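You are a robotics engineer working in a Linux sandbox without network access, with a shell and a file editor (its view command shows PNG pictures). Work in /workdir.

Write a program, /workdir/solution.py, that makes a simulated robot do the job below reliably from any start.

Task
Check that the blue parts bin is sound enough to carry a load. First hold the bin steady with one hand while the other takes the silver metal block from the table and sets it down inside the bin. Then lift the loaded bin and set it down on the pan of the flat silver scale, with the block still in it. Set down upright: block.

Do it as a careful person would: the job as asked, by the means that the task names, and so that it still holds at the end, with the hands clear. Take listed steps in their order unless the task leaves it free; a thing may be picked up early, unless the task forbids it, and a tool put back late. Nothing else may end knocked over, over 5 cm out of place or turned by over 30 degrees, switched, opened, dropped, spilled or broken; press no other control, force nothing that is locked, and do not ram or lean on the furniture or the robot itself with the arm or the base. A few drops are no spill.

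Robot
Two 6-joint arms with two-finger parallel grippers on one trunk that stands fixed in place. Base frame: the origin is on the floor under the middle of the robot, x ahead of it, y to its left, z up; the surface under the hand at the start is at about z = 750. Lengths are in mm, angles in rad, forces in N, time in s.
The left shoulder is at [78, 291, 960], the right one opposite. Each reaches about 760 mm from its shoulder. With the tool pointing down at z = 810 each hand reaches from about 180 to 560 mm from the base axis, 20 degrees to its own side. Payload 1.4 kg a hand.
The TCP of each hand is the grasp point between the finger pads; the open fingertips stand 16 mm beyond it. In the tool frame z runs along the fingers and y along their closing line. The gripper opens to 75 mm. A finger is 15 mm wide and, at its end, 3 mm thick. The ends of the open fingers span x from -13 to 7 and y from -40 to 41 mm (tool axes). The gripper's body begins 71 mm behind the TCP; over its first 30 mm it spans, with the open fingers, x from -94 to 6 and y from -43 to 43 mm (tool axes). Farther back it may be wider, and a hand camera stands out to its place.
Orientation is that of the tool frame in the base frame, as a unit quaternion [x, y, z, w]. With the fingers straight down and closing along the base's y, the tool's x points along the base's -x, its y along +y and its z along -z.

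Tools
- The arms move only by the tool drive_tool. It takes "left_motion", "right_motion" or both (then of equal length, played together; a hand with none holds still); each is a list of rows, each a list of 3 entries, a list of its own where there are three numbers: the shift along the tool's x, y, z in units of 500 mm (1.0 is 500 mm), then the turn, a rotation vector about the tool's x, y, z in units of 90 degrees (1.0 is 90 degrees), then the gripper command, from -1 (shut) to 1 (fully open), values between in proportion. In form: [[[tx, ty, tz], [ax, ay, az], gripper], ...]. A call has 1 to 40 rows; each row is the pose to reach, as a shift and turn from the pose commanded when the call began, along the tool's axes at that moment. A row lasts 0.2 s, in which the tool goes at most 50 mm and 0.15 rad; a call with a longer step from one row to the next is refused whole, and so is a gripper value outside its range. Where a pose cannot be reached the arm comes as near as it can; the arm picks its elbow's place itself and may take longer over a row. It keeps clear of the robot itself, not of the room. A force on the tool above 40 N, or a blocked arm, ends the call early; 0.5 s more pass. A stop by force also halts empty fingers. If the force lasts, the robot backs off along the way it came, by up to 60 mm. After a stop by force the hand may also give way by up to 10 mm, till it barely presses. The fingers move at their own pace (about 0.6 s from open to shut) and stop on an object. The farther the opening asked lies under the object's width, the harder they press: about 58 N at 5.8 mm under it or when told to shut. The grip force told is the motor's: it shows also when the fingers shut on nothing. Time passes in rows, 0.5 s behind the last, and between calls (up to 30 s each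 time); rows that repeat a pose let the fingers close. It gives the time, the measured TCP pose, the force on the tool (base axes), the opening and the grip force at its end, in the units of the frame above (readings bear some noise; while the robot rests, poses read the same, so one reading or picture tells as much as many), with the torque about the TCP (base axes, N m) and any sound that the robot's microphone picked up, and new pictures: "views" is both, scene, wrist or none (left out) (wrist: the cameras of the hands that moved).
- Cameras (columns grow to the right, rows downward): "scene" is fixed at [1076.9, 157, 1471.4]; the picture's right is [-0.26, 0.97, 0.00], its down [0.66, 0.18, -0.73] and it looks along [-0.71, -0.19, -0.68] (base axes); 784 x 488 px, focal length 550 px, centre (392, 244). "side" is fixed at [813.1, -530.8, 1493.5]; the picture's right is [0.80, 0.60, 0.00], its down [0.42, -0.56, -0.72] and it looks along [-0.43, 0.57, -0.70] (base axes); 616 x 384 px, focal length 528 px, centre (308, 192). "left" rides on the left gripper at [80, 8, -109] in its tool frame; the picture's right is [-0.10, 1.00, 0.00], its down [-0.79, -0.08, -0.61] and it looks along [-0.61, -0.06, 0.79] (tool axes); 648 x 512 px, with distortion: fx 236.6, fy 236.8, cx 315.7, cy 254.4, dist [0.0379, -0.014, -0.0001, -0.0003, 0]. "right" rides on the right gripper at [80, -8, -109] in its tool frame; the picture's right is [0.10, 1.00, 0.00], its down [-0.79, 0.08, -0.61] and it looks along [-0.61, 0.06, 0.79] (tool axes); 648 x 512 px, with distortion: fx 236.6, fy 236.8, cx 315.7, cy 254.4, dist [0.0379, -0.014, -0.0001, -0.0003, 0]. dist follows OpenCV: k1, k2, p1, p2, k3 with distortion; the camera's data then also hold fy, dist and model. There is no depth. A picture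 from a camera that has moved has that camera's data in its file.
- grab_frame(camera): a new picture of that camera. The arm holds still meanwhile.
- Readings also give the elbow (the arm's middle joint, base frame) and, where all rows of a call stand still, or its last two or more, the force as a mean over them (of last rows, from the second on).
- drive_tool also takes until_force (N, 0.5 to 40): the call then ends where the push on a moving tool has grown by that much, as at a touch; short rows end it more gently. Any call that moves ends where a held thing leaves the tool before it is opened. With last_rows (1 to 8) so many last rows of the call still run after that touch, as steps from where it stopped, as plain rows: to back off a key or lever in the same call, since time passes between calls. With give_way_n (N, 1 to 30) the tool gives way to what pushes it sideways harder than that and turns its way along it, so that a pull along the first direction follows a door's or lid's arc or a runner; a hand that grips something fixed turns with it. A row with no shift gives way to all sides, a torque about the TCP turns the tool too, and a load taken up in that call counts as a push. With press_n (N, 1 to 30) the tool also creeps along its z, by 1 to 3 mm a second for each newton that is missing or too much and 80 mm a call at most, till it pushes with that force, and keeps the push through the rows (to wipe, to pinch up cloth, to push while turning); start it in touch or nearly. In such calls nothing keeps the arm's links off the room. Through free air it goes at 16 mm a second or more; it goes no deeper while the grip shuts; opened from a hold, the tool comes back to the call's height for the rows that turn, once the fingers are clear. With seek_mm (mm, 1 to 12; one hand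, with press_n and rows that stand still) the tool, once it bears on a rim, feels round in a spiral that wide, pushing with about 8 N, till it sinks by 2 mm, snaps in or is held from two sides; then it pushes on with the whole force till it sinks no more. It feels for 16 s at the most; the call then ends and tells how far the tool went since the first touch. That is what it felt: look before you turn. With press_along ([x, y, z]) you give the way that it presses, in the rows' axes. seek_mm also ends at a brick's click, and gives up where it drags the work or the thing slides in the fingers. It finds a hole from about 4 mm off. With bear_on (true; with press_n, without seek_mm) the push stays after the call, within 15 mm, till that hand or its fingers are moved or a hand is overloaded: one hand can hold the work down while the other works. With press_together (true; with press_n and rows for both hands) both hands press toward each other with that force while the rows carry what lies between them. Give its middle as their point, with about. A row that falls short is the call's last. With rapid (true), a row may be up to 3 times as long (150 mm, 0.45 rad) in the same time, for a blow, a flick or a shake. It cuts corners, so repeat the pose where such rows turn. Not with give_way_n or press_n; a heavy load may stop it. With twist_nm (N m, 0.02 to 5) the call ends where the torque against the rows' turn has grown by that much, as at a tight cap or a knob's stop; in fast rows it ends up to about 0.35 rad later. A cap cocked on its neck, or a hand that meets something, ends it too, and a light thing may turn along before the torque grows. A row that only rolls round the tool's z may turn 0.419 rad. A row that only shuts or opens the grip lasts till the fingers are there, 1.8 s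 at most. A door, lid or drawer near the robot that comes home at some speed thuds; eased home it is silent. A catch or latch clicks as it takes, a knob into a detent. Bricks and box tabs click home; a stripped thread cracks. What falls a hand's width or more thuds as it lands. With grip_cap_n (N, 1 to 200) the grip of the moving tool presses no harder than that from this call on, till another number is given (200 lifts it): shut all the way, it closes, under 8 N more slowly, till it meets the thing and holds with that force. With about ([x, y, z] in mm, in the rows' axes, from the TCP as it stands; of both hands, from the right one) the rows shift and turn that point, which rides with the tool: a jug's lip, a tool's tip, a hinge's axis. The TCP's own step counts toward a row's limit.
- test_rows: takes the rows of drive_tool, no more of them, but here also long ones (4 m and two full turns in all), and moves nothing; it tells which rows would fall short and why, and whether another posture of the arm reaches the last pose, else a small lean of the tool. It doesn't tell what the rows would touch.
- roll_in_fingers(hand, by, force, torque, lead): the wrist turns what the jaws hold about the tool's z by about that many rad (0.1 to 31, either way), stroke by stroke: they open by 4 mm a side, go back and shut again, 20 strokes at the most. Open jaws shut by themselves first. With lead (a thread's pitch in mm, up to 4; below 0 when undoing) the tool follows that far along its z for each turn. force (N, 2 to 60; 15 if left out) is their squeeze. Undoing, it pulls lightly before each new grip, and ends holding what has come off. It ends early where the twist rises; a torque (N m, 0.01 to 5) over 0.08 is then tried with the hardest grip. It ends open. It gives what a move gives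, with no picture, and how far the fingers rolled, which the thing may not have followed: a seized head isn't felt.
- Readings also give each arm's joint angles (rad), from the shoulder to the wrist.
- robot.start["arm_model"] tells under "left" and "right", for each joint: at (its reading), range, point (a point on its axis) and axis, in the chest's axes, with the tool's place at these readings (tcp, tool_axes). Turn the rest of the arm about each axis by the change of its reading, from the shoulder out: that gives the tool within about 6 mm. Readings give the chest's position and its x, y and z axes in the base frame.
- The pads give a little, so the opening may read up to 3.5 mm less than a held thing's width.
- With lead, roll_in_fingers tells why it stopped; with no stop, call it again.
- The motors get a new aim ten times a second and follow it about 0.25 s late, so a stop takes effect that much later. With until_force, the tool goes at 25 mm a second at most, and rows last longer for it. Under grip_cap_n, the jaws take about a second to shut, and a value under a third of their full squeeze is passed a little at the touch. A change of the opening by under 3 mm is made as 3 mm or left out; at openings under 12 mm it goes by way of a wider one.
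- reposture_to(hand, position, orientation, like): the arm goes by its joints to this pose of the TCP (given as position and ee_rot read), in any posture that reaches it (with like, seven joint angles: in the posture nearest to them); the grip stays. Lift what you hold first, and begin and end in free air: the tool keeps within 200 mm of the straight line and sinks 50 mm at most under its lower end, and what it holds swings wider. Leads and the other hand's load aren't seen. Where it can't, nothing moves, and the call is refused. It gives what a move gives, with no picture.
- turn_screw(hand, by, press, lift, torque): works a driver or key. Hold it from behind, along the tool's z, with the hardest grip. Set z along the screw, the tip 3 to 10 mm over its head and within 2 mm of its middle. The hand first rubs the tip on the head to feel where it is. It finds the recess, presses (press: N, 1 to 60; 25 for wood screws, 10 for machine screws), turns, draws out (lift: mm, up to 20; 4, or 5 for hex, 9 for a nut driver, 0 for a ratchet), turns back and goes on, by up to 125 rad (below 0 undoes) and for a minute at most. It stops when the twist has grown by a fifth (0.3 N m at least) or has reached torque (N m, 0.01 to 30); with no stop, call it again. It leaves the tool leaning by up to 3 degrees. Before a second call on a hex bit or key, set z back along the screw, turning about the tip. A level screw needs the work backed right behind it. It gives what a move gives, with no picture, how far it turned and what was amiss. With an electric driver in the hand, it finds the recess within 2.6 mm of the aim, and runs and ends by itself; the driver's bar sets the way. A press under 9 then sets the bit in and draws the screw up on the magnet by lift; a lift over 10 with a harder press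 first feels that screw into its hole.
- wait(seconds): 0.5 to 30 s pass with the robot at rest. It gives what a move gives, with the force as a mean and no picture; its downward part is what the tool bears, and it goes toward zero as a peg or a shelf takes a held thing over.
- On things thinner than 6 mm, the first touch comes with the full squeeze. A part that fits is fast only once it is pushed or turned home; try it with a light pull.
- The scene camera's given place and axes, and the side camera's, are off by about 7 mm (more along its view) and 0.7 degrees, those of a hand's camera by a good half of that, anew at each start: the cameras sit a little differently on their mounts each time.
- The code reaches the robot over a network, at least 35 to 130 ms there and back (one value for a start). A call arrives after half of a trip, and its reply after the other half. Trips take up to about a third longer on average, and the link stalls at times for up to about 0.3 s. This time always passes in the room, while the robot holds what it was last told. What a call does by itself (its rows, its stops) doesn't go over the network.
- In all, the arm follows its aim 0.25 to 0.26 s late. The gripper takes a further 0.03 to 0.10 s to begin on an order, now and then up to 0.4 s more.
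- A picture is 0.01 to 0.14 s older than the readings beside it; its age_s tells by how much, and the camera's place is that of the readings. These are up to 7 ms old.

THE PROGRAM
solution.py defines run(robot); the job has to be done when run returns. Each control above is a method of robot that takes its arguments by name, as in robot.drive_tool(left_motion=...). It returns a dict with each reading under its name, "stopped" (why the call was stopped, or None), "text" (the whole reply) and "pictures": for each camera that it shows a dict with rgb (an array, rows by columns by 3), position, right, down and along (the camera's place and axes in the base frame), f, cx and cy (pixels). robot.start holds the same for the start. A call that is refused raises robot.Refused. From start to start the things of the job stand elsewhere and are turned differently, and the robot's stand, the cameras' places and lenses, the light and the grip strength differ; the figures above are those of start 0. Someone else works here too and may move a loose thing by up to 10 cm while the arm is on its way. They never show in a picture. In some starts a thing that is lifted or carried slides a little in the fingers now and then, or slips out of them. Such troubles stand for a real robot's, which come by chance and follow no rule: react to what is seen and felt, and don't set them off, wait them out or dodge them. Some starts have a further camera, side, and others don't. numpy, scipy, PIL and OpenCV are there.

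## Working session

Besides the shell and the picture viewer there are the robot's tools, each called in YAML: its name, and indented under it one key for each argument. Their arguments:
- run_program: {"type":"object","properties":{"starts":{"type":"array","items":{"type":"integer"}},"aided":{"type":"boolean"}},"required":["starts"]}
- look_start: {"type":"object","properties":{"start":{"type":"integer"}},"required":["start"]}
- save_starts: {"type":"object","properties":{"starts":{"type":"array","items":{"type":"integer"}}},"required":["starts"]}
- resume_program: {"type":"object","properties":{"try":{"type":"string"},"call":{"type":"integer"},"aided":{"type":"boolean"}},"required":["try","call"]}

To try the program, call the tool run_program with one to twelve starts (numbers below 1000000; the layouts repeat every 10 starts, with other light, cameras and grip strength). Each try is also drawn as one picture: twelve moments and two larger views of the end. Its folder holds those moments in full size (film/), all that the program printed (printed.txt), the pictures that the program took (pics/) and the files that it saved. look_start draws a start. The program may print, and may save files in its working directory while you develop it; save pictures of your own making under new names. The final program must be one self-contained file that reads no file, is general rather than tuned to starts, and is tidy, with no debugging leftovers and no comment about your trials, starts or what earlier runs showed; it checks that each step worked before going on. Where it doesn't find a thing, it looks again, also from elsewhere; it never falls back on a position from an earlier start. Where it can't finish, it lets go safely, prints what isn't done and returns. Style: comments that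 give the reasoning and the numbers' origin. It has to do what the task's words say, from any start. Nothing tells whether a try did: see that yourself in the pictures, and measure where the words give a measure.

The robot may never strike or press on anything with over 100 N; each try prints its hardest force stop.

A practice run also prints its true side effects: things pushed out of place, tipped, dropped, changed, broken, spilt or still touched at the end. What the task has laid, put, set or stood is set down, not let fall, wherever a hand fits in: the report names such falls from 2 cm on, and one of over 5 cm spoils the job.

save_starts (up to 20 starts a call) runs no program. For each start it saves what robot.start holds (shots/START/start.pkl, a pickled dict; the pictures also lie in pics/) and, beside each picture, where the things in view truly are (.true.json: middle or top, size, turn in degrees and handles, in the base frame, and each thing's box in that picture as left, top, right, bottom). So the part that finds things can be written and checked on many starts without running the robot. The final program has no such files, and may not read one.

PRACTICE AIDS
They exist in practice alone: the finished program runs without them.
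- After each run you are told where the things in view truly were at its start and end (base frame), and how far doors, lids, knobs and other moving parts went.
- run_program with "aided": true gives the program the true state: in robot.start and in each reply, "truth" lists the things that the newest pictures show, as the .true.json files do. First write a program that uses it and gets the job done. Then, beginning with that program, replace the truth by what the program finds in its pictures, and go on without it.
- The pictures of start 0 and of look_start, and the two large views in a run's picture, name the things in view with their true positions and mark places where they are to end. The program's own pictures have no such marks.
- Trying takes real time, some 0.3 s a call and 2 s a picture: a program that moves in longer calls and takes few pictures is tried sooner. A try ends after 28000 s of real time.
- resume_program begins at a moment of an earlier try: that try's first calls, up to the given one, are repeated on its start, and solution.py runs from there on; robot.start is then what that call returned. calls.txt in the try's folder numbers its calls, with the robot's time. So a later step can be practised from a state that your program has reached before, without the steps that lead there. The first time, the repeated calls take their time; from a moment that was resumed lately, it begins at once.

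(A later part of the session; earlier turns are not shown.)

```bash
cd /workdir && sed -n 1,420p solution.py
```

```text
"""Load test of the blue parts bin.

One hand grips a side wall of the bin and holds it while the other stands the
metal block inside. The holding hand then carries the bin to the scale.

Units are mm and rad, in the robot's base frame. A pose is a pair (place, axes):
a point and a rotation matrix whose columns are the thing's own x, y and z.
The frames of bin and scale have their origin under their middle, the block's
is in its middle; the bin's low front and the scale's display lie towards -y.
"""
import itertools
import re
from collections import namedtuple
from copy import copy
from types import SimpleNamespace

import cv2
import numpy as np
from scipy.ndimage import map_coordinates, maximum_filter
from scipy.spatial.distance import cdist
from scipy.spatial.transform import Rotation

DEG = np.pi / 180
UP = np.array([0.0, 0.0, 1.0])
CROSS = np.array([(0, 0), (1, 0), (-1, 0), (0, 1), (0, -1)])
OTHER = {"left": "right", "right": "left"}
TABLE_Z, FULL_OPENING, FINGERTIP = 750.0, 75.0, 16.0  # from the robot's description

# Sizes of the things, measured in pictures.
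BIN_TOP = np.array([74.5, 117.0])   # half width and length, outside, at the rim
BIN_FOOT = np.array([71.0, 112.5])  # the same at the foot: the walls taper
BIN_HEIGHT, BIN_FRONT_HEIGHT = 125.0, 68.0
BIN_WALL, BIN_FLOOR = 3.0, 4.0      # thicknesses
BIN_POST = 11.0                     # strip of full height on each side of the low front
BIN_LEDGE = 10.0                    # stacking ledge inside the back wall
BIN_LABEL = np.array([[-59, -114, 21], [59, -114, 21], [59, -114, 61], [-59, -114, 61.0]])  # with 5 mm to spare
BLOCK = np.array([18.0, 18.0, 37.5])  # half sizes
LABEL_RISE = 7.5                      # the label on one of its faces is this far above the middle
LABEL, LABEL_TEXT = np.array([11.0, 6.0]), np.array([9.0, 2.0])  # half sizes
SCALE = np.array([85.0, 110.0])       # half sizes
SCALE_HEIGHT, SCALE_CORNER = 18.0, 20.0
PAN = np.array([0.0, 17.5, SCALE_HEIGHT])  # middle of the plate beyond the display
TARE, TARE_RADIUS = np.array([55.0, -86.0, SCALE_HEIGHT]), 9.0


class Trouble(Exception):
    """A step did not work; the job looks again and goes on from what it sees."""


# ---------------------------------------------------------------- geometry

def turn(vector):
    """Rotation matrix (or matrices) of rotation vector(s)."""
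    vector = np.asarray(vector, float)
    return Rotation.from_rotvec(vector.reshape(-1, 3)).as_matrix().reshape(vector.shape + (3,))


def turn_vector(axes):
    return Rotation.from_matrix(axes).as_rotvec()


def yawed(angle):
    return turn(np.multiply.outer(angle, UP))


def standing(x, y, yaw, z=TABLE_Z):
    return np.array([x, y, z], float), yawed(yaw)


def yaw_of(pose):
    return np.arctan2(pose[1][1, 0], pose[1][0, 0])


def lean_of(pose):
    """Angle between the thing's z and the vertical."""
    return np.arccos(np.clip(pose[1][2, 2], -1, 1))


def is_upright(pose):
    return lean_of(pose) < np.pi / 4


def is_lying(pose):
    return abs(lean_of(pose) - np.pi / 2) < np.pi / 4


def to_world(pose, points):
    return points @ pose[1].T + pose[0]


def to_local(pose, points):
    return (points - pose[0]) @ pose[1]


def compose(outer, inner):
    return to_world(outer, inner[0]), outer[1] @ inner[1]


def inverse(pose):
    return -pose[0] @ pose[1], pose[1].T


def shifted(pose, by):
    return pose[0] + by, pose[1]


def at_height(pose, z):
    return np.r_[pose[0][:2], z], pose[1]


def gap(a, b):
    """Distance and angle between two poses."""
    return np.linalg.norm(a[0] - b[0]), np.linalg.norm(turn_vector(a[1].T @ b[1]))


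def differ(a, b, distance, angle):
    """Whether two poses are more than this distance or this angle apart."""
    return np.any(np.greater(gap(a, b), (distance, angle)))


def between(a, b, shares):
    """Poses (as arrays) at these shares of the straight way from a to b."""
    shares = np.asarray(shares, float)[:, None]
    return a[0] + shares * (b[0] - a[0]), a[1] @ turn(shares * turn_vector(a[1].T @ b[1]))


def tool_axes(heading, tilt):
    """Fingers down with the camera looking along heading, then tipped forward by tilt."""
    return yawed(heading) @ turn(np.multiply.outer(tilt, [0.0, -1.0, 0.0])) @ np.diag([-1.0, 1.0, -1.0])


def box_distance(points, middle, half):
    """Signed distance from an axis-parallel box."""
    q = np.abs(points - middle) - half
    outside = np.maximum(q, 0)
    return np.sqrt(np.einsum("...i,...i", outside, outside)) + np.minimum(q.max(-1), 0)


def ground_distance(pose, points, half):
    """Signed distance, as seen from above, from the rectangle with these half sizes that a thing stands on."""
    return box_distance(to_local(pose, points)[..., :2], 0, half)


def combinations(*choices):
    """One array per argument, together holding every combination."""
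    return [grid.ravel() for grid in np.meshgrid(*choices, indexing="ij")]


# ---------------------------------------------------------------- reach and clearance

# Link sizes and joint ranges as robot.start["arm_model"] tells them. The arm is a
# swivel, three parallel hinges (shoulder, elbow, wrist), a wrist yaw and a roll.
SWIVEL = {"left": np.array([60.0, 300.0, 960.0]), "right": np.array([60.0, -300.0, 960.0])}
SHOULDER_OUT, UPPER_ARM, FOREARM, WRIST_LINK = 20.0, 264.0, 252.3, 74.1
YAW_POINT = np.array([-44.0, 0.0, -166.0])  # where yaw and roll axes cross, tool frame
ELBOW_ZERO, ELBOW_MAX, WRIST_MAX, ROLL_MAX = 0.24, 3.05, 1.53, 2.05
# The plate that carries both arms, the mast on it and the two swivels (middle, half sizes): their sizes
# in pictures, with the 7 mm or so by which test_rows shows the robot to keep off them.
TRUNK_BOXES = [([44, 0, 825], [126, 440, 34]), ([0, 0, 1200], [35, 35, 350]),
               *((swivel - 40 * UP, [52, 52, 70]) for swivel in SWIVEL.values())]


def posture(hand, places, axes):
    """Inverse kinematics for arrays of tool poses.

    Gives the slack to the nearest limit (in mm; a joint's slack counts 2 mm a
    degree; below zero is out of reach) and balls (centres, radii) along the arm.
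    """
    crossing = places + axes @ YAW_POINT
    out = (crossing - SWIVEL[hand]) * [1, 1, 0]
    out /= np.linalg.norm(out, axis=1, keepdims=True)
    along = axes[:, :, 2]
    pitch = np.arctan2((along * out).sum(1), along[:, 2]) % (2 * np.pi)  # from straight up
    wrist_yaw = np.arcsin(np.clip((along * np.cross(UP, out)).sum(1), -1, 1))

    def direction(angle):
        return np.sin(angle)[:, None] * out + np.cos(angle)[:, None] * UP

    shoulder = SWIVEL[hand] + SHOULDER_OUT * out
    wrist = crossing - WRIST_LINK * direction(pitch)
    ahead, above = ((wrist - shoulder) * out).sum(1), (wrist - shoulder)[:, 2]
    span = np.hypot(ahead, above)
    bend = np.arccos(np.clip((span**2 - UPPER_ARM**2 - FOREARM**2) / (2 * UPPER_ARM * FOREARM), -1, 1))
    raised = np.arctan2(ahead, above) - np.arctan2(FOREARM * np.sin(bend), UPPER_ARM + FOREARM * np.cos(bend))
    elbow = shoulder + UPPER_ARM * direction(raised)
    front, facing = direction(pitch - np.pi / 2), -axes[:, :, 0]
    roll = np.arctan2((np.cross(front, facing) * along).sum(1), (front * facing).sum(1))
    joints = np.min([ELBOW_MAX - ELBOW_ZERO - bend, WRIST_MAX - np.abs(pitch - raised - bend - ELBOW_ZERO),
                     WRIST_MAX - np.abs(wrist_yaw), ROLL_MAX - np.abs(roll)], axis=0)
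    slack = np.minimum(UPPER_ARM + FOREARM - span, 2 * joints / DEG)

    links = [crossing + 65 * front, crossing + 35 * front, crossing]  # the yaw motor stands out in front
    links += [wrist + share * (elbow - wrist) for share in np.linspace(0, 1, 7)[:-1]]
    links += [elbow + share * (shoulder - elbow) for share in np.linspace(0, 1, 6)]
    return slack, (np.stack(links, axis=1), np.full(len(links), 40.0))


def hand_balls(opening):
    """Balls (centres in the tool frame, radii) that fill fingers, body and camera."""
    balls = []
    # A finger is a wedge: 3 mm thick and 15 wide at the tip, 22 thick and 100 wide at its root.
    for z, front, count in ((14, -7, 2), (-2, -21, 2), (-22, -38, 3), (-42, -58, 3), (-61, -86, 5)):
        radius = np.interp(z, [-70, 16], [11, 1.5])
        for x in np.linspace(front, 7 - radius, count):
            balls += [(x, side * (opening / 2 + radius), z, radius) for side in (-1, 1)]
    balls += [(x, y, -85, 16) for x in np.linspace(-80, -8, 4) for y in (-29, 0, 29)]
    balls += [(-44, 0, z, 32) for z in (-115, -140)] + [(-82, 0, -108, 16)]
    balls += [(x, 0, -121, 12) for x in (0, 20, 40, 60)] + [(89, 0, -120, 22)]
    balls = np.array(balls, float)
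    return balls[:, :3], balls[:, 3]


def arm_balls(hand, places, axes, opening):
    """The balls of hand and arm in the base frame, for arrays of tool poses."""
    links, link_radii = posture(hand, places, axes)[1]
    centres, radii = hand_balls(opening)
    centres = places[:, None] + centres @ axes.transpose(0, 2, 1)
    return np.concatenate([centres, links], axis=1), np.r_[radii, link_radii]


def balls_at(hand, tool, opening):
    centres, radii = arm_balls(hand, tool[0][None], tool[1][None], opening)
    return centres[0], radii


def bin_distance(pose, points):
    """Distance of points from the bin's walls."""
    q = to_local(pose, points)
    q[..., 0] = np.abs(q[..., 0])  # the two sides are alike
    (w, l), h = BIN_TOP - BIN_WALL, BIN_HEIGHT / 2
    boxes = [([w, 0, h], [BIN_WALL, l + BIN_WALL, h]),
             ([0, l - BIN_LEDGE / 2, h], [w, BIN_LEDGE / 2 + BIN_WALL, h]),
             ([0, -l, BIN_FRONT_HEIGHT / 2], [w, BIN_WALL, BIN_FRONT_HEIGHT / 2]),
             ([w - BIN_POST / 2, -l, h], [BIN_POST / 2, BIN_WALL, h])]
    return np.min([box_distance(q, *box) for box in boxes], axis=0)


class Room:
    """What a hand has to keep clear of: table, trunk and, where given, bin, block and the other arm.

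    is_bare tests points on the table; failed lists (hand, tool pose) of grips that have just failed.
    """

    AMPLE = 30.0  # more clearance than this is not worked out

    def __init__(self, bin_pose=None, block=None, other_arm=None, is_bare=None, failed=()):
        self.bin_pose, self.is_bare, self.failed = bin_pose, is_bare, failed
        # Each obstacle is a box around it (middle, half sizes) and its distance function.
        self.obstacles = [(*box, lambda q, box=box: box_distance(q, *box)) for box in TRUNK_BOXES]
        if bin_pose is not None:
            half = np.r_[BIN_TOP, BIN_HEIGHT / 2]
            self.obstacles.append((to_world(bin_pose, half * UP), np.abs(bin_pose[1]) @ half,
                                   lambda q: bin_distance(bin_pose, q)))
        if block is not None:
            self.obstacles.append((block[0], np.abs(block[1]) @ BLOCK,
                                   lambda q: box_distance(to_local(block, q), 0, BLOCK)))
        if other_arm is not None:
            centres, radii = other_arm
            radii = radii + 15  # both arms are off by some mm, and the robot keeps a margin of its own
            low, high = (centres - radii[:, None]).min(0), (centres + radii[:, None]).max(0)
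            self.obstacles.append(((low + high) / 2, (high - low) / 2, lambda q: (cdist(q, centres) - radii).min(1)))

    def check(self, hand, places, axes, opening):
        """Slack to the arm's limits and clearance, for arrays of tool poses."""
        centres, radii = arm_balls(hand, places, axes, opening)
        centres, radii = centres[:, :-2], radii[:-2]  # the last two sit on the trunk
        gaps = centres[..., 2] - TABLE_Z + 8  # fingertips may work close to the table
        for middle, half, distance in self.obstacles:
            near = (np.abs(centres - middle) - half).max(-1) < radii + self.AMPLE
            gaps[near] = np.minimum(gaps[near], distance(centres[near]))
        return posture(hand, places, axes)[0], np.minimum((gaps - radii).min(1), self.AMPLE)

    def check_lift(self, hand, places, axes, opening, rise):
        """The worst slack and clearance on a vertical way of this length above each pose."""
        slack = np.minimum(posture(hand, places, axes)[0], posture(hand, places + rise * UP, axes)[0])
        clearance = np.full(len(slack), self.AMPLE)
        for share in (0, 0.25, 0.5, 1):
            alive = (slack > 0) & (clearance > 0)
            if alive.any():
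                found = self.check(hand, places[alive] + share * rise * UP, axes[alive], opening)[1]
                clearance[alive] = np.minimum(clearance[alive], found)
        return slack, clearance

    def clutter_cost(self, hand, places, axes, opening):
        """Grows with the parts of a leaning hand that come within 70 mm of table not seen to be bare.

        That is asked for 30 mm around them: the hand may be 15 mm off, and a beige housing's side passes for wood.
        """
        if self.is_bare is None:
            return 0
        centres, radii = arm_balls(hand, places, axes, opening)
        risky = centres[..., 2] - radii < TABLE_Z + 70
        around = (radii[np.nonzero(risky)[1], None, None] + 30) * np.c_[CROSS, np.zeros(len(CROSS))]
        risky[risky] = ~self.is_bare(centres[risky, None] * [1, 1, 0] + around + TABLE_Z * UP).all(1)
        return 2.5 * np.sqrt(risky @ radii / 20)

    def repeat_cost(self, hand, places, axes):
        """For arrays of tool poses: 4 for each failure there, fading within about 50 mm or 0.4 rad of it."""
        unlike = [np.linalg.norm(np.c_[(places - tool[0]) / 50, turn_vector(axes @ tool[1].T) / 0.4], axis=1)
                  for failed_hand, tool in self.failed if failed_hand == hand]
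        return 4 * np.exp(-np.square(unlike)).sum(0)

    def check_way(self, hand, poses, opening):
        """The worst slack and clearance on straight lines through these poses."""
        legs = [between(a, b, np.linspace(0, 1, 9)[1:]) for a, b in zip(poses, poses[1:])]
        slack, clearance = self.check(hand, *map(np.concatenate, zip(*legs)), opening)
        return slack.min(), clearance.min()


def shortfall(value, enough, least):
    """Cost of a margin: none from enough on, 1 at the least allowed, infinite below it."""
    cost = np.clip((enough - value) / (enough - least), 0, 1) ** 2
    return np.where(value >= least, cost, np.inf)


# ---------------------------------------------------------------- planning

WALL_OPENING = 44.0   # fingers this far apart go over the wall: 20 mm spare a side
WALL_DEPTH = 24.0     # TCP under the rim; deeper, the leaning hand's body would meet the rim
WALL_RISE = 65.0      # from here above the grip the fingertips are 30 mm clear of the rim
CARRY_HEIGHT = 52.0   # bin's foot over the table: 31 mm over the tare button
BLOCK_OPENING = 66.0  # 15 mm spare a side
LOOSE_OPENING = 52.0  # to let go of the block between the bin's walls
BLOCK_DEPTH = 14.0    # TCP under the block's top: the whole pads bear, the body stays over the rim
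OVER_RIM = 24.0       # the carried block's foot passes this high over the rim
BLOCK_RISE = BIN_HEIGHT + OVER_RIM
LOW_RISE = 35.0       # enough for a block that stays away from the bin
WIPE = 60.0           # a block that touches the trunk's plate is free to take this much farther out
REGRIP_COST = 8.0     # of a hold that will not do for carrying as well
DETOUR_COST = 30.0    # of setting the block down elsewhere first
CAMERA = np.array([80.0, 0.0, -109.0])  # on the hand, tool frame
BEST_SIGHT = 0.25     # off the tool's z: the picture begins at -0.16 rad, the fingertips come in at 0.57
# A free hand waits here, out of the other's way, with its camera on bin and scale.
PARK = {hand: (np.array([330.0, side * 310.0, 1010.0]), tool_axes(-side * 0.7, 0.7))
        for hand, side in (("left", 1), ("right", -1))}


def by_cost(cost, poses, most=None):
    """(cost, pose) of those among arrays of poses that are possible, best first."""
    return [(cost[k], (poses[0][k], poses[1][k])) for k in np.argsort(cost)[:most] if np.isfinite(cost[k])]


def loader_for(scale):
    """The hand that is meant to load the block: the one on the scale's side will hold and carry."""
    return "right" if scale[0][1] > 0 else "left"


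def tare_clearance(scale, places, axes):
    """Gap between the tare button and the foot of the bin, for arrays of bin poses."""
    button = ((to_world(scale, TARE) - places)[:, None] @ axes)[:, 0, :2]
    return box_distance(button, 0, BIN_FOOT) - TARE_RADIUS


def plan_goal(hand, grip, bin_pose, scale):
    """Cost and pose of the best place on the pan for a bin held at grip (tool pose in the bin's frame).

    The bin is longer than the pan, and would cover the tare button in most headings;
    so it is turned, and shifted off the pan's middle as little as the button and the reach allow.
    """
    shifts = np.arange(-42.0, 43.0, 6.0)
    dx, dy, swing = combinations(shifts, shifts, np.arange(-120, 121, 7.5) * DEG)
    places = to_world(scale, PAN + np.c_[dx, dy, 0 * dx])
    axes = yawed(yaw_of(bin_pose) + swing)
    cost = (np.hypot(dx, dy) / 25) ** 2 + 3 * shortfall(tare_clearance(scale, places, axes), 32, 17) + 0.2 * swing**2
    keep = np.isfinite(cost)
    places, axes, cost = places[keep], axes[keep], cost[keep]
    tool = places + axes @ grip[0], axes @ grip[1]
    # The loaded arm sags, so its command has to reach higher than the tool gets.
    slack = np.minimum(posture(hand, *tool)[0], posture(hand, tool[0] + 45 * UP, tool[1])[0])
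    cost = cost + 3 * shortfall(slack, 35, 8)
    best = cost.argmin()
    return cost[best], (places[best], axes[best])


def plan_leg(hand, grip, here, goal, scale, is_bare):
    """The bin's pose after the next 75 mm or so of its way to goal.

    The way may bend once, to keep the bin from over its neighbours and from over
    the tare button: it would press that if it were to slip.
    """
    # Here a pose is x, y and the turn from here; 100 mm count as much as 1 rad.
    end = np.r_[(goal[0] - here[0])[:2], 100 * turn_vector(goal[1] @ here[1].T)[2]]
    offsets = np.transpose(combinations(*[np.arange(-100.0, 101.0, 25.0)] * 3))
    bends, shares = end / 2 + offsets, np.linspace(0, 1, 7)[1:, None, None]
    way = np.concatenate([shares * bends, bends + shares * (end - bends)]).reshape(-1, 3)
    places, axes = here[0] + way * [1, 1, 0], yawed(way[:, 2] / 100) @ here[1]
    rim = np.array([bin_point(*np.roll([side, along], k), 0)
                    for k in (0, 1) for side in (-1.1, 1.1) for along in np.linspace(-1, 1, 5)])
    clutter = 1 - is_bare((places[:, None] + rim @ axes.transpose(0, 2, 1)) * [1, 1, 0] + TABLE_Z * UP).mean(1)
    button = np.clip(1 - tare_clearance(scale, places, axes) / 17, 0, 1)
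    slack = posture(hand, places + axes @ grip[0] + 30 * UP, axes @ grip[1])[0]  # the command is above the sagging tool
    risk = (6 * button + 10 * clutter + np.clip(5 - slack / 4, 0, None) ** 2).reshape(2, len(shares), -1).mean(1)
    lengths = np.linalg.norm([bends, end - bends], axis=2)
    bend_cost = np.where(offsets.any(1), np.where(lengths[0] > 25, 20, np.inf), 0)  # a bend has to be worth it
    best = ((lengths * (1 + risk)).sum(0) + bend_cost).argmin()
    leg = bends[best] if offsets[best].any() else end
    leg = leg / np.ceil(np.linalg.norm(leg) / 80)
    return here[0] + leg * [1, 1, 0], yawed(leg[2] / 100) @ here[1]


def plan_grips(hand, bin_pose, block, failed):
    """Grips on the bin's side walls, as (cost, tool pose in the bin's frame), best first.

    The hand leans in the plane of the wall: the scale is beyond the reach of one that points down.
    """
    side, way, back, tilt = combinations([-1, 1], [-1, 1], [-30.0, 0.0, 18.0, 30.0, 42.0, 60.0],
                                         np.array([0, 20, 35, 45, 52, 58, 64]) * DEG)
    wall = np.interp(BIN_HEIGHT - WALL_DEPTH, [0, BIN_HEIGHT], [BIN_FOOT[0], BIN_TOP[0]]) - BIN_WALL / 2
    places = np.c_[side * wall, -way * back, np.full(len(side), BIN_HEIGHT - WALL_DEPTH)]
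    axes = tool_axes(way * np.pi / 2, tilt)
    room = Room(bin_pose, block, balls_at(OTHER[hand], PARK[OTHER[hand]], FULL_OPENING), failed=failed)
    tool = to_world(bin_pose, places), bin_pose[1] @ axes
    slack, clearance = room.check_lift(hand, *tool, WALL_OPENING, WALL_RISE)
    # The inner finger must not shut on the post or the ledge at the wall's end; its back is 7 mm from the TCP.
    end = BIN_TOP[1] - BIN_WALL - BIN_LEDGE * (way < 0) - back - WALL_DEPTH * np.tan(tilt) - 7 / np.cos(tilt)
    # Away from the middle the load twists the wall between the pads.
    cost = 2 * shortfall(slack, 35, 8) + 2 * shortfall(clearance, 12, 3) + 2 * shortfall(end, 32, 16) + (back / 45) ** 2
    return by_cost(cost + 0.5 * tilt**2 + room.repeat_cost(hand, *tool), (places, axes))
```

```bash
cd /workdir && sed -n 421,800p solution.py
```

```text
def plan_carries(bin_pose, block, scale, failed):
    """Grips of both hands, as (cost, hand, grip, cost of carrying to the pan by it)."""
    return [(cost, hand, grip, plan_goal(hand, grip, bin_pose, scale)[0])
            for hand in OTHER for cost, grip in plan_grips(hand, bin_pose, block, failed)]


def plan_carry(bin_pose, block, scale, failed):
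    """The hand and the grip that carry the bin to the pan best; None and None if there are none."""
    options = [(cost + carry, hand, grip) for cost, hand, grip, carry in plan_carries(bin_pose, block, scale, failed)
               if np.isfinite(carry)]
    return min(options, key=lambda option: option[0], default=[None] * 3)[1:]


def plan_picks(hand, block, room):
    """Grips on the block, as (cost, tool pose in the block's frame), best first.

    One that lies or stands on its head is taken by a hand that leans so far that it can give it a quarter turn.
    """
    slants = np.array([45, 52, 58, 65, 78, 90, 102, 115, 122, 128, 135])
    tilts = np.array([-15, 0, 15, 25, 35, 45]) if is_upright(block) else np.r_[slants, -slants]
    quarter, tilt = combinations(np.arange(4), tilts * DEG)
    axes = tool_axes(quarter * np.pi / 2, tilt)
    # The TCP is off the middle towards the hand; across by 4 mm, to keep the fingertips off the ground.
    places = -np.sign(axes[:, :, 2].round(6)) * ([0, 0, BLOCK[2] - BLOCK_DEPTH] if is_upright(block) else [4, 4, 12])
    rise = BLOCK_RISE if is_upright(block) else LOW_RISE + 2 * BLOCK[0]
    tool = to_world(block, places), block[1] @ axes
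    slack, clearance = room.check_lift(hand, *tool, BLOCK_OPENING, rise)
    cost = 2 * shortfall(slack, 35, 8) + 4 * shortfall(clearance, 25, 4)
    cost += room.clutter_cost(hand, *tool, BLOCK_OPENING) + room.repeat_cost(hand, *tool)
    return by_cost(cost + np.arccos(np.clip(-tool[1][:, 2, 2], -1, 1)) ** 2, (places, axes))


def spot_costs(hand, hold, places, axes, room):
    """What it costs to set the block down at arrays of poses; hold is the tool's pose in the block's frame."""
    tool = places + axes @ hold[0], axes @ hold[1]
    slack, clearance = room.check_lift(hand, *tool, LOOSE_OPENING, BLOCK_RISE)
    # Stretched out with the block, the arm's command lies up to 25 mm farther out than the tool.
    return 4 * shortfall(slack, 50, 8) + 4 * shortfall(clearance, 25, 7) + room.clutter_cost(hand, *tool, LOOSE_OPENING)


def plan_spots(hand, hold, bin_pose, grip, room):
    """Upright block poses in the bin, as (cost, pose), best first."""
    x, y, yaw = combinations(np.arange(-24.0, 25.0, 12.0), np.arange(-66.0, 67.0, 22.0), np.arange(0, 360, 15) * DEG)
    places, axes = to_world(bin_pose, np.c_[x, y, np.full(len(x), BIN_FLOOR + BLOCK[2])]), bin_pose[1] @ yawed(yaw)
    # In line with the carrying hand and near to it, the block twists that grip least.
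    twist = ((y - grip[0][1]) / 90) ** 2 + ((x - grip[0][0]) / 200) ** 2
    walls = shortfall(bin_distance(bin_pose, places) - np.hypot(*BLOCK[:2]), 28, 12)
    return by_cost(spot_costs(hand, hold, places, axes, room) + 2 * walls + twist, (places, axes), 12)


def block_way(block, spot, bin_pose):
    """The block's poses on its way: straight up, across, and over the spot. It rises over the rim only near the bin."""
    track = between(block, spot, np.linspace(0, 1, 12))[0]
    rise = BLOCK_RISE if ground_distance(bin_pose, track, BIN_TOP).min() < 65 else LOW_RISE
    return [at_height(pose, TABLE_Z + rise + BLOCK[2]) for pose in (block, spot)]


def plan_transfer(hand, block, bin_pose, room, spots_for):
    """Cost, hold and spot of the best way for this hand to take the block to one of spots_for(hold)."""
    best = np.inf, None, None
    for pick_cost, hold in plan_picks(hand, block, room):
        if pick_cost >= best[0]:
            break
        for spot_cost, spot in spots_for(hold):
            if pick_cost + spot_cost >= best[0]:
                break
            way = [compose(pose, hold) for pose in block_way(block, spot, bin_pose)]
            if min(room.check_way(hand, way, 2 * BLOCK[0])) > 5:
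                best = pick_cost + spot_cost, hold, spot
    return best


def plan_loading(hand, block, bin_pose, grip, room):
    """Cost, hold and spot for standing the block in the bin that the other hand holds at grip."""
    if not is_upright(block):
        return np.inf, None, None
    return plan_transfer(hand, block, bin_pose, room, lambda hold: plan_spots(hand, hold, bin_pose, grip, room))


def plan_hold(bin_pose, block, scale, failed):
    """Cost, hand and grip for holding the bin so that the other hand can load the block, or at least get at it."""
    options = sorted(((cost + min(carry, REGRIP_COST), hand, grip) for cost, hand, grip, carry
                      in plan_carries(bin_pose, block, scale, failed)), key=lambda option: option[0])
    able = {hand: bool(plan_picks(OTHER[hand], block, Room(bin_pose))) for hand in OTHER}
    best = np.inf, None, None
    for cost, hand, grip in options:
        if cost + 1.5 >= best[0]:  # loading seldom costs less, so the rest cannot win
            break
        room = Room(bin_pose, other_arm=balls_at(hand, compose(bin_pose, grip), BIN_WALL), failed=failed)
        picks = able[hand] and plan_picks(OTHER[hand], block, room)
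        if picks:
            cost += min(plan_loading(OTHER[hand], block, bin_pose, grip, room)[0], DETOUR_COST + picks[0][0])
            if cost < best[0]:
                best = cost, hand, grip
    return best


def plan_clearing(hand, loader, block, bin_pose, room):
    """Cost, hold and spot for taking the block to a place that is handy for the loader and has bare table around it.

    It is stood up there if one grip can do that. Else it is laid across the loader's arm,
    its top outwards, so that the wide range of the wrist's yaw can stand it up next.
    """
    places = np.transpose(combinations(np.arange(150, 620, 30), np.arange(-480, 481, 30), [TABLE_Z]))
    around = np.transpose(combinations(*[np.arange(-60, 61, 10)] * 2, [0]))
    places = places[room.is_bare(places[:, None] + around[np.linalg.norm(around, axis=1) <= 60]).mean(1) > 0.97]
    out = (places - SWIVEL[loader])[:, :2]
    handy = np.linalg.norm(out, axis=1) - 290  # from the middle of the reach of a hand that points down
    place_cost = (np.linalg.norm(places - block[0], axis=1) / 200) ** 2 + (handy / 60) ** 2
    for roomy in ground_distance(bin_pose, places, BIN_TOP), box_distance(places, *TRUNK_BOXES[0]):
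        place_cost += 3 * shortfall(roomy, 150, 70)
    index, yaw = combinations(np.argsort(place_cost)[:30], np.arange(0, 360, 20) * DEG)
    outwards = np.sign(SWIVEL[loader][1]) * np.sin(yaw - np.arctan2(out[index, 1], out[index, 0]))
    second_grip = 25 - 10 * outwards

    def spots_for(hold):
        ways = [(0, BLOCK[2], np.eye(3))]
        if not is_upright(block):
            up = -np.sign(hold[1][:, 2].round(6)) * [1, 1, 0]  # lying, the face towards the hand is up
            ways.append((second_grip, BLOCK[0], np.array([UP, np.cross(up, UP), up])))
        spots = []
        for extra, height, axes in ways:
            poses = places[index] + height * UP, yawed(yaw) @ axes
            spots += by_cost(extra + place_cost[index] + spot_costs(hand, hold, *poses, room), poses, 12)
        return sorted(spots, key=lambda spot: spot[0])

    return plan_transfer(hand, block, bin_pose, room, spots_for)


def plan_wipe(hand, block, room):
    """Cost, tool pose (block's frame) and stroke for wiping a lying block from the trunk with shut fingertips.

    They start just over its upper face, behind the middle if there is room: nearer the front they would slip off.
    """
    heading, tilt, way, back = combinations(np.arange(-120, 121, 20) * DEG, np.arange(-36, 37, 12) * DEG,
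                                            np.arange(-45, 46, 15) * DEG, [0.0, 5.0, 9.0])
    axes, ahead = tool_axes(heading, tilt), yawed(way)[:, :, 0]
    places = block[0] + (BLOCK[0] + 6) * UP - back[:, None] * ahead - FINGERTIP * axes[:, :, 2]
    slack, clearance = np.minimum(*(room.check_lift(hand, places + end * ahead, axes, 0, 55) for end in (0, WIPE)))
    around = np.transpose(combinations(*[np.arange(-40, 41, 10)] * 2, [-BLOCK[0]]))
    bare = room.is_bare((block[0] + WIPE * ahead)[:, None] + around).mean(1)  # where the block is to end
    cost = 2 * shortfall(slack, 35, 8) + 3 * shortfall(clearance, 20, 4) + 4 * shortfall(bare, 1, 0.9)
    cost += tilt**2 + way**2 - back / 4 + room.repeat_cost(hand, places, axes)
    best = cost.argmin()
    return cost[best], compose(inverse(block), (places[best], axes[best])), WIPE * ahead[best]


def plan_shift(grips, bin_pose, block, scale, is_bare):
    """A hand and grip out of grips (cost, hand, grip), and the pose on bare table that it is to carry the bin to.

    That is clearly farther from the block or nearer to the loader, unless the bin has to come off the scale.
    All three are None if there is no such place.
    """
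    level = standing(*bin_pose[0][:2], yaw_of(bin_pose))
    shifts = np.transpose(combinations(*[np.arange(-255.0, 256.0, 15.0)] * 2, [0]))
    foot = np.transpose(combinations(*(np.linspace(-half, half, 15) for half in BIN_FOOT + 15), [0]))
    foot = to_world(level, foot) + shifts[:, None]
    free = (is_bare(foot).mean(1) > 0.97) & (ground_distance(scale, foot, SCALE).min(1) > 10)
    roomy = [ground_distance(level, block[0] - share * shifts, BIN_TOP) for share in np.linspace(0, 1, 9)]
    if roomy[0][0] < -BLOCK[0] / 2:  # the block rides along
        roomy = np.full_like(roomy, np.inf)
    free &= np.min(roomy, axis=0) >= np.minimum(roomy[0], 70)  # the bin must not pass over it
    # Beyond these distances from their shoulders the hands get in each other's way. Room round the block goes first.
    loader = loader_for(scale)
    far = sum(np.maximum(np.linalg.norm((level[0] + shifts - SWIVEL[hand])[:, :2], axis=1) - limit, 0) ** 2
              for hand, limit in ((OTHER[loader], 550), (loader, 490))) / np.where(roomy[0] < 80, 100, 50) ** 2
    cost = np.linalg.norm(shifts, axis=1) / 150 - np.minimum(roomy[-1], 180) / 40 + far
    free &= differ(bin_pose, level, 1, DEG) | (cost < cost[len(cost) // 2] - 0.3)
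    best = np.inf, None, None, None
    for grip_cost, hand, grip in grips:
        place, axes = compose(level, grip)
        slack = [posture(hand, place + shifts + rise * UP, np.tile(axes, (len(shifts), 1, 1)))[0]
                 for rise in (0, CARRY_HEIGHT + 45)]
        total = np.where(free, grip_cost + cost + shortfall(np.min(slack, axis=0), 35, 8), np.inf)
        if total.min() < best[0]:
            best = total.min(), hand, grip, shifted(level, shifts[total.argmin()])
    return best[1:]


def plan_view(hand, target, side, room):
    """Tool poses, as (cost, pose), whose camera sees target as nearly from the direction side as can be."""
    heading, tilt, aside, distance = combinations(np.arange(-150, 151, 30) * DEG, np.arange(-0.6, 1.0, 0.3),
                                                  [-0.6, 0.0, 0.6], [190.0, 250.0, 330.0])
    axes = tool_axes(heading, tilt)
    sight = np.einsum("nij,nj->ni", axes, np.c_[np.full(len(aside), -np.tan(BEST_SIGHT)), aside, np.ones(len(aside))])
    sight /= np.linalg.norm(sight, axis=1, keepdims=True)
    places = target - distance[:, None] * sight - axes @ CAMERA
    slack, clearance = room.check(hand, places, axes, FULL_OPENING)
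    cost = 6 * (1 + sight @ side) + (distance / 400) ** 2 + shortfall(slack, 35, 10) + shortfall(clearance, 30, 20)
    cost += shortfall(places[:, 2] - TABLE_Z, 150, 120)  # over whatever else lies about
    if room.bin_pose is not None:
        cost[np.isfinite(bin_hits(room.bin_pose, target, -sight))] = np.inf
    return by_cost(cost, (places, axes), 10)


def plan_look(hand, tool, target, rise, next_rise, room, opening):
    """A tool pose this much higher, with a free way down to next_rise, whose camera has target clear of the fingers."""
    behind = tool[1][:, 0] * [1, 1, 0] / np.linalg.norm(tool[1][:2, 0])
    options = []
    for back, upright in itertools.product(rise * np.array([-0.3, 0, 0.3, 0.6, 0.9]), (-0.5, -0.25, 0, 0.25, 0.5)):
        pose = tool[0] + rise * UP + back * behind, tool[1] @ turn([0, upright, 0])
        x, _, z = to_local(pose, target) - CAMERA
        slack, clearance = room.check_way(hand, [shifted(tool, next_rise * UP), pose], opening)
        cost = ((np.arctan2(-x, z) - BEST_SIGHT) / 0.3) ** 2 + max(0, 25 - slack) / 5 + max(0, 20 - clearance) / 3
        options.append((cost + (220 * upright / rise) ** 2 + (back / rise) ** 2 / 4, pose))
    return min(options, key=lambda option: option[0])[1]


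def plan_route(hand, start, goal, room, opening):
    """Tool poses by which an empty hand gets to goal: directly, else higher up, else by way of its parking pose."""
    high = [at_height(pose, max(pose[0][2], PARK[hand][0][2])) for pose in (start, goal)]
    routes = [via + [goal] for via in ([], high[:1], high[1:], high, [PARK[hand]], [high[0], PARK[hand], high[1]])]
    margins = [min(*room.check_way(hand, [start] + route, opening), 20) - len(route) for route in routes]
    return routes[int(np.argmax(margins))] if max(margins) > -5 else None


# ---------------------------------------------------------------- seeing

def sample(image, pixels):
    """Bilinear values of a one-channel image at an array of (column, row)."""
    return map_coordinates(image, [pixels[..., 1], pixels[..., 0]], order=1, mode="nearest")


def corrected(pose, error, pivot):
    """The pose after a small correction: a shift, and a turn about pivot (six numbers)."""
    axes = turn(error[3:])
    return pivot + axes @ (pose[0] - pivot) + error[:3], axes @ pose[1]


def spread(shift, angle):
    return np.r_[[shift] * 3, [angle] * 3]


class View:
    """A picture, the camera that took it, and how far that camera is off its given pose."""

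    def __init__(self, camera, picture, error, leeway, pivot=None, cast=0.0):
        self.camera = camera
        self.given = np.array(picture["position"]), np.array([picture[k] for k in ("right", "down", "along")]).T
        self.error, self.expected, self.leeway = np.array(error), np.array(error), leeway
        self.pivot = self.given[0] if pivot is None else pivot
        self.focal = np.array([picture["f"], picture.get("fy", picture["f"])])
        self.centre = np.array([picture["cx"], picture["cy"]])
        self.distortion = np.array(picture.get("dist", np.zeros(5)), float)
        gains = np.float32(np.array([1 - cast, 1, 1 + cast]) / (1 - abs(cast)))  # none under 1: glare stays white
        rgb = cv2.GaussianBlur(np.minimum(np.asarray(picture["rgb"], np.float32) * gains, 255), (0, 0), 0.8)
        self.size = np.array(rgb.shape[1::-1])
        self.light = np.log(rgb.mean(2) + 15)
        # One number parts the three materials in light and in shade: the wooden table
        # is at 0.12 to 0.3, bare metal near 0 and the bin at -0.3 to -0.6.
        self.warmth = (rgb[..., 0] - rgb[..., 2]) / (rgb[..., 0] + rgb[..., 2] + 20)
        self.blue = np.clip((-self.warmth - 0.12) / 0.2, 0, 1)
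        # The same against the light of the neighbourhood: here a blurred edge stays in its place.
        self.chill = (rgb[..., 2] - rgb[..., 0]) / cv2.GaussianBlur(rgb[..., 0] + rgb[..., 2] + 20, (0, 0), 5)
        self.open = np.ones(self.light.shape, bool)  # where nothing known stands in the way
        # Light and exposure differ from view to view, so metal is told from the table as this one sees it.
        x, y = combinations(np.arange(250, 700, 10), np.arange(-400, 200, 10))
        pixels = self.project(np.c_[x, y, np.full(len(x), TABLE_Z)])
        table = pixels[self.look_up(self.warmth, pixels) > 0.04]
        wood_warmth = np.median(np.r_[self.look_up(self.warmth, table), 0.1])
        wood_light = np.median(np.r_[self.look_up(self.light, table), 4.0])
        self.grey = np.clip(2.5 - 3.3 * self.warmth / wood_warmth, 0, 1) * np.clip((self.warmth + 0.24) / 0.08, 0, 1)
        # A metal top mirrors the ceiling: it has at least 0.6 of the table's light, dark plastic under 0.5.
        self.metal = self.grey * np.clip((self.light - wood_light + 0.7) / 0.2, 0, 1)
        self.wood = self.warmth > 0.7 * wood_warmth
        self.other = np.maximum(1 - self.grey, rgb[..., 0] > 248)  # over-exposed, wood is as white as metal

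    @property
    def pose(self):
        return corrected(self.given, self.error, self.pivot)

    def project(self, points, pose=None):
        q = to_local(pose or self.pose, points)
        flat = q[..., :2] / np.maximum(q[..., 2:], 1e-3)  # what is behind lands far outside
        r2 = np.minimum(flat[..., :1] ** 2 + flat[..., 1:] ** 2, 3.5)  # the picture's corners are at 3.1
        return flat * (1 + r2 * (self.distortion[0] + r2 * self.distortion[1])) * self.focal + self.centre

    def rays(self, pixels):
        """Unit vectors along the lines of sight of these pixels."""
        flat = cv2.undistortPoints(((pixels - self.centre) / self.focal).reshape(-1, 1, 2), np.eye(3), self.distortion)
        rays = np.c_[flat[:, 0], np.ones(len(flat))] @ self.pose[1].T
        return rays / np.linalg.norm(rays, axis=1, keepdims=True)

    def mask(self, test):
        """Where a test of the lines of sight holds, tried at every fourth pixel."""
        pixels = np.stack(np.meshgrid(*[np.arange(1.5, n, 4) for n in self.size]), axis=-1)
        return cv2.resize(test(self.rays(pixels)).reshape(pixels.shape[:2]).astype(np.uint8), tuple(self.size)) > 0

    def covered(self, centres, radii):
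        """Where the picture has these balls."""
        centres = centres - self.pose[0]
        tangent2 = (centres**2).sum(1) - radii**2
        centres, tangents = centres[tangent2 > 0], np.sqrt(tangent2[tangent2 > 0])
        return self.mask(lambda rays: (rays @ centres.T > tangents).any(1))

    def hide(self, centres, radii):
        self.open = self.open & ~self.covered(centres, radii)

    def expect_block(self, place):
        """Around this place more counts as metal: the block may mirror a dark hand and, seen from close by, the bin."""
        mirror = np.maximum(self.grey, (self.warmth < 0) & (self.camera in OTHER))
        self.metal = np.where(self.covered(place[None], np.linalg.norm(BLOCK) + np.array([15])), mirror, self.metal)

    def behind(self, bin_pose, z):
        """A copy that also leaves out where the bin, if given, hides things at height z."""
        view, eye = copy(self), self.pose[0]
        if bin_pose is not None:
            hidden = self.mask(lambda rays: bin_hits(bin_pose, eye, rays) * -rays[:, 2] < eye[2] - z)
            # The camera's error must not hide anything else, so near the outline only blue is left out.
            # But a glare on a wall would pass for metal, and so would the white label.
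            deep = cv2.distanceTransform(hidden.astype(np.uint8), cv2.DIST_L2, 3)
            leeway = (2 * self.doubt(bin_pose[0]) + 5) * self.magnification(bin_pose[0] + BIN_HEIGHT * UP)
            surely_bin = ((self.blue > 0.5) | (deep > leeway)).astype(np.uint8)
            if to_local(bin_pose, eye)[1] < -BIN_TOP[1]:
                corners = np.clip(self.project(to_world(bin_pose, BIN_LABEL)), -1e4, 1e4)
                cv2.fillConvexPoly(surely_bin, corners.astype(np.int32), 1)
            view.open = self.open & (cv2.dilate(hidden * surely_bin, np.ones((5, 5), np.uint8)) == 0)
        return view

    def magnification(self, point):
        return self.focal[0] / np.linalg.norm(point - self.pose[0])

    def doubt(self, point):
        """By how many mm the camera may misplace this point."""
        return np.hypot(self.leeway[0], self.leeway[3] * np.linalg.norm(point - self.pose[0]))

    def align(self, seen, pose):
        """Correct the camera so that what it has seen at one pose is at the other."""
        place, axes = compose(compose(pose, inverse(seen)), self.pose)
        axes = axes @ self.given[1].T
        self.error = np.r_[place - self.pivot - axes @ (self.given[0] - self.pivot), turn_vector(axes)]

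    def look_up(self, image, pixels):
        """Nearest values of an image; zero outside the picture and behind the robot."""
        column, row = (np.clip(pixels[..., k] + 1.5, 0, self.size[k] + 1).astype(int) for k in (0, 1))
        return np.pad(image * self.open, 1)[row, column]

    def shows(self, pixels):
        return self.look_up(self.open, pixels)

    def grain(self, shape, blur):
        """Per pixel, a complex number whose angle is twice that of the edge there; its size is 1 at a clear edge."""
        total, energy = 0, 0
        for image in [self.blue] if shape is BIN_SHAPE else [self.light, 3 * self.chill]:
            image = cv2.GaussianBlur(image, (0, 0), blur)
            slope = (cv2.Sobel(image, -1, 1, 0) + 1j * cv2.Sobel(image, -1, 0, 1)) * blur / 8
            total, energy = total - slope**2, energy + np.abs(slope) ** 2
        return total / (energy + 0.04**2)


BIN_CORE = np.c_[40 * CROSS, np.full(len(CROSS), 30)]


class Shape:
    """Points along a thing's edges, each with the edge's direction and the normals of the two faces there."""

    def __init__(self, edges, step, half=None, foot=0.0):
        """half gives the half sizes of a flat metal top and its height; foot is the height of the table."""
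        rows = []
        for start, end, *normals in edges:
            way = np.subtract(end, start)
            length = np.linalg.norm(way)
            count = max(round(length / step), 1)
            rows += [(start + way * (k + 0.5) / count, way / length, *normals) for k in range(count)]
        self.points, self.directions, *self.normals = np.array(rows, float).transpose(1, 0, 2)
        self.weights, self.core = np.ones(len(rows)), BIN_CORE
        if half is not None:
            self.core = np.c_[0.7 * half[:2].min() * CROSS, np.full(len(CROSS), half[2])]
            # Upright metal faces mirror the table and fade into it; a top mirrors the ceiling.
            self.weights += 2 * (self.points[:, 2] > half[2] - 1e-3)
            signs = np.array([(x, y) for x in (-1, 0, 1) for y in (-1, 0, 1) if x or y])
            self.top = np.c_[0.65 * signs * half[:2], np.full(8, half[2])]
            self.around = np.c_[signs * (half[:2] + 25), np.full(8, foot)]


def box_edges(corner):
    """The twelve edges of a box; corner gives the corner that belongs to three signs."""
    edges = []
    for axis, first, second in itertools.product(range(3), (-1, 1), (-1, 1)):
        along, a, b = np.roll(np.eye(3), -axis, axis=0)
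```

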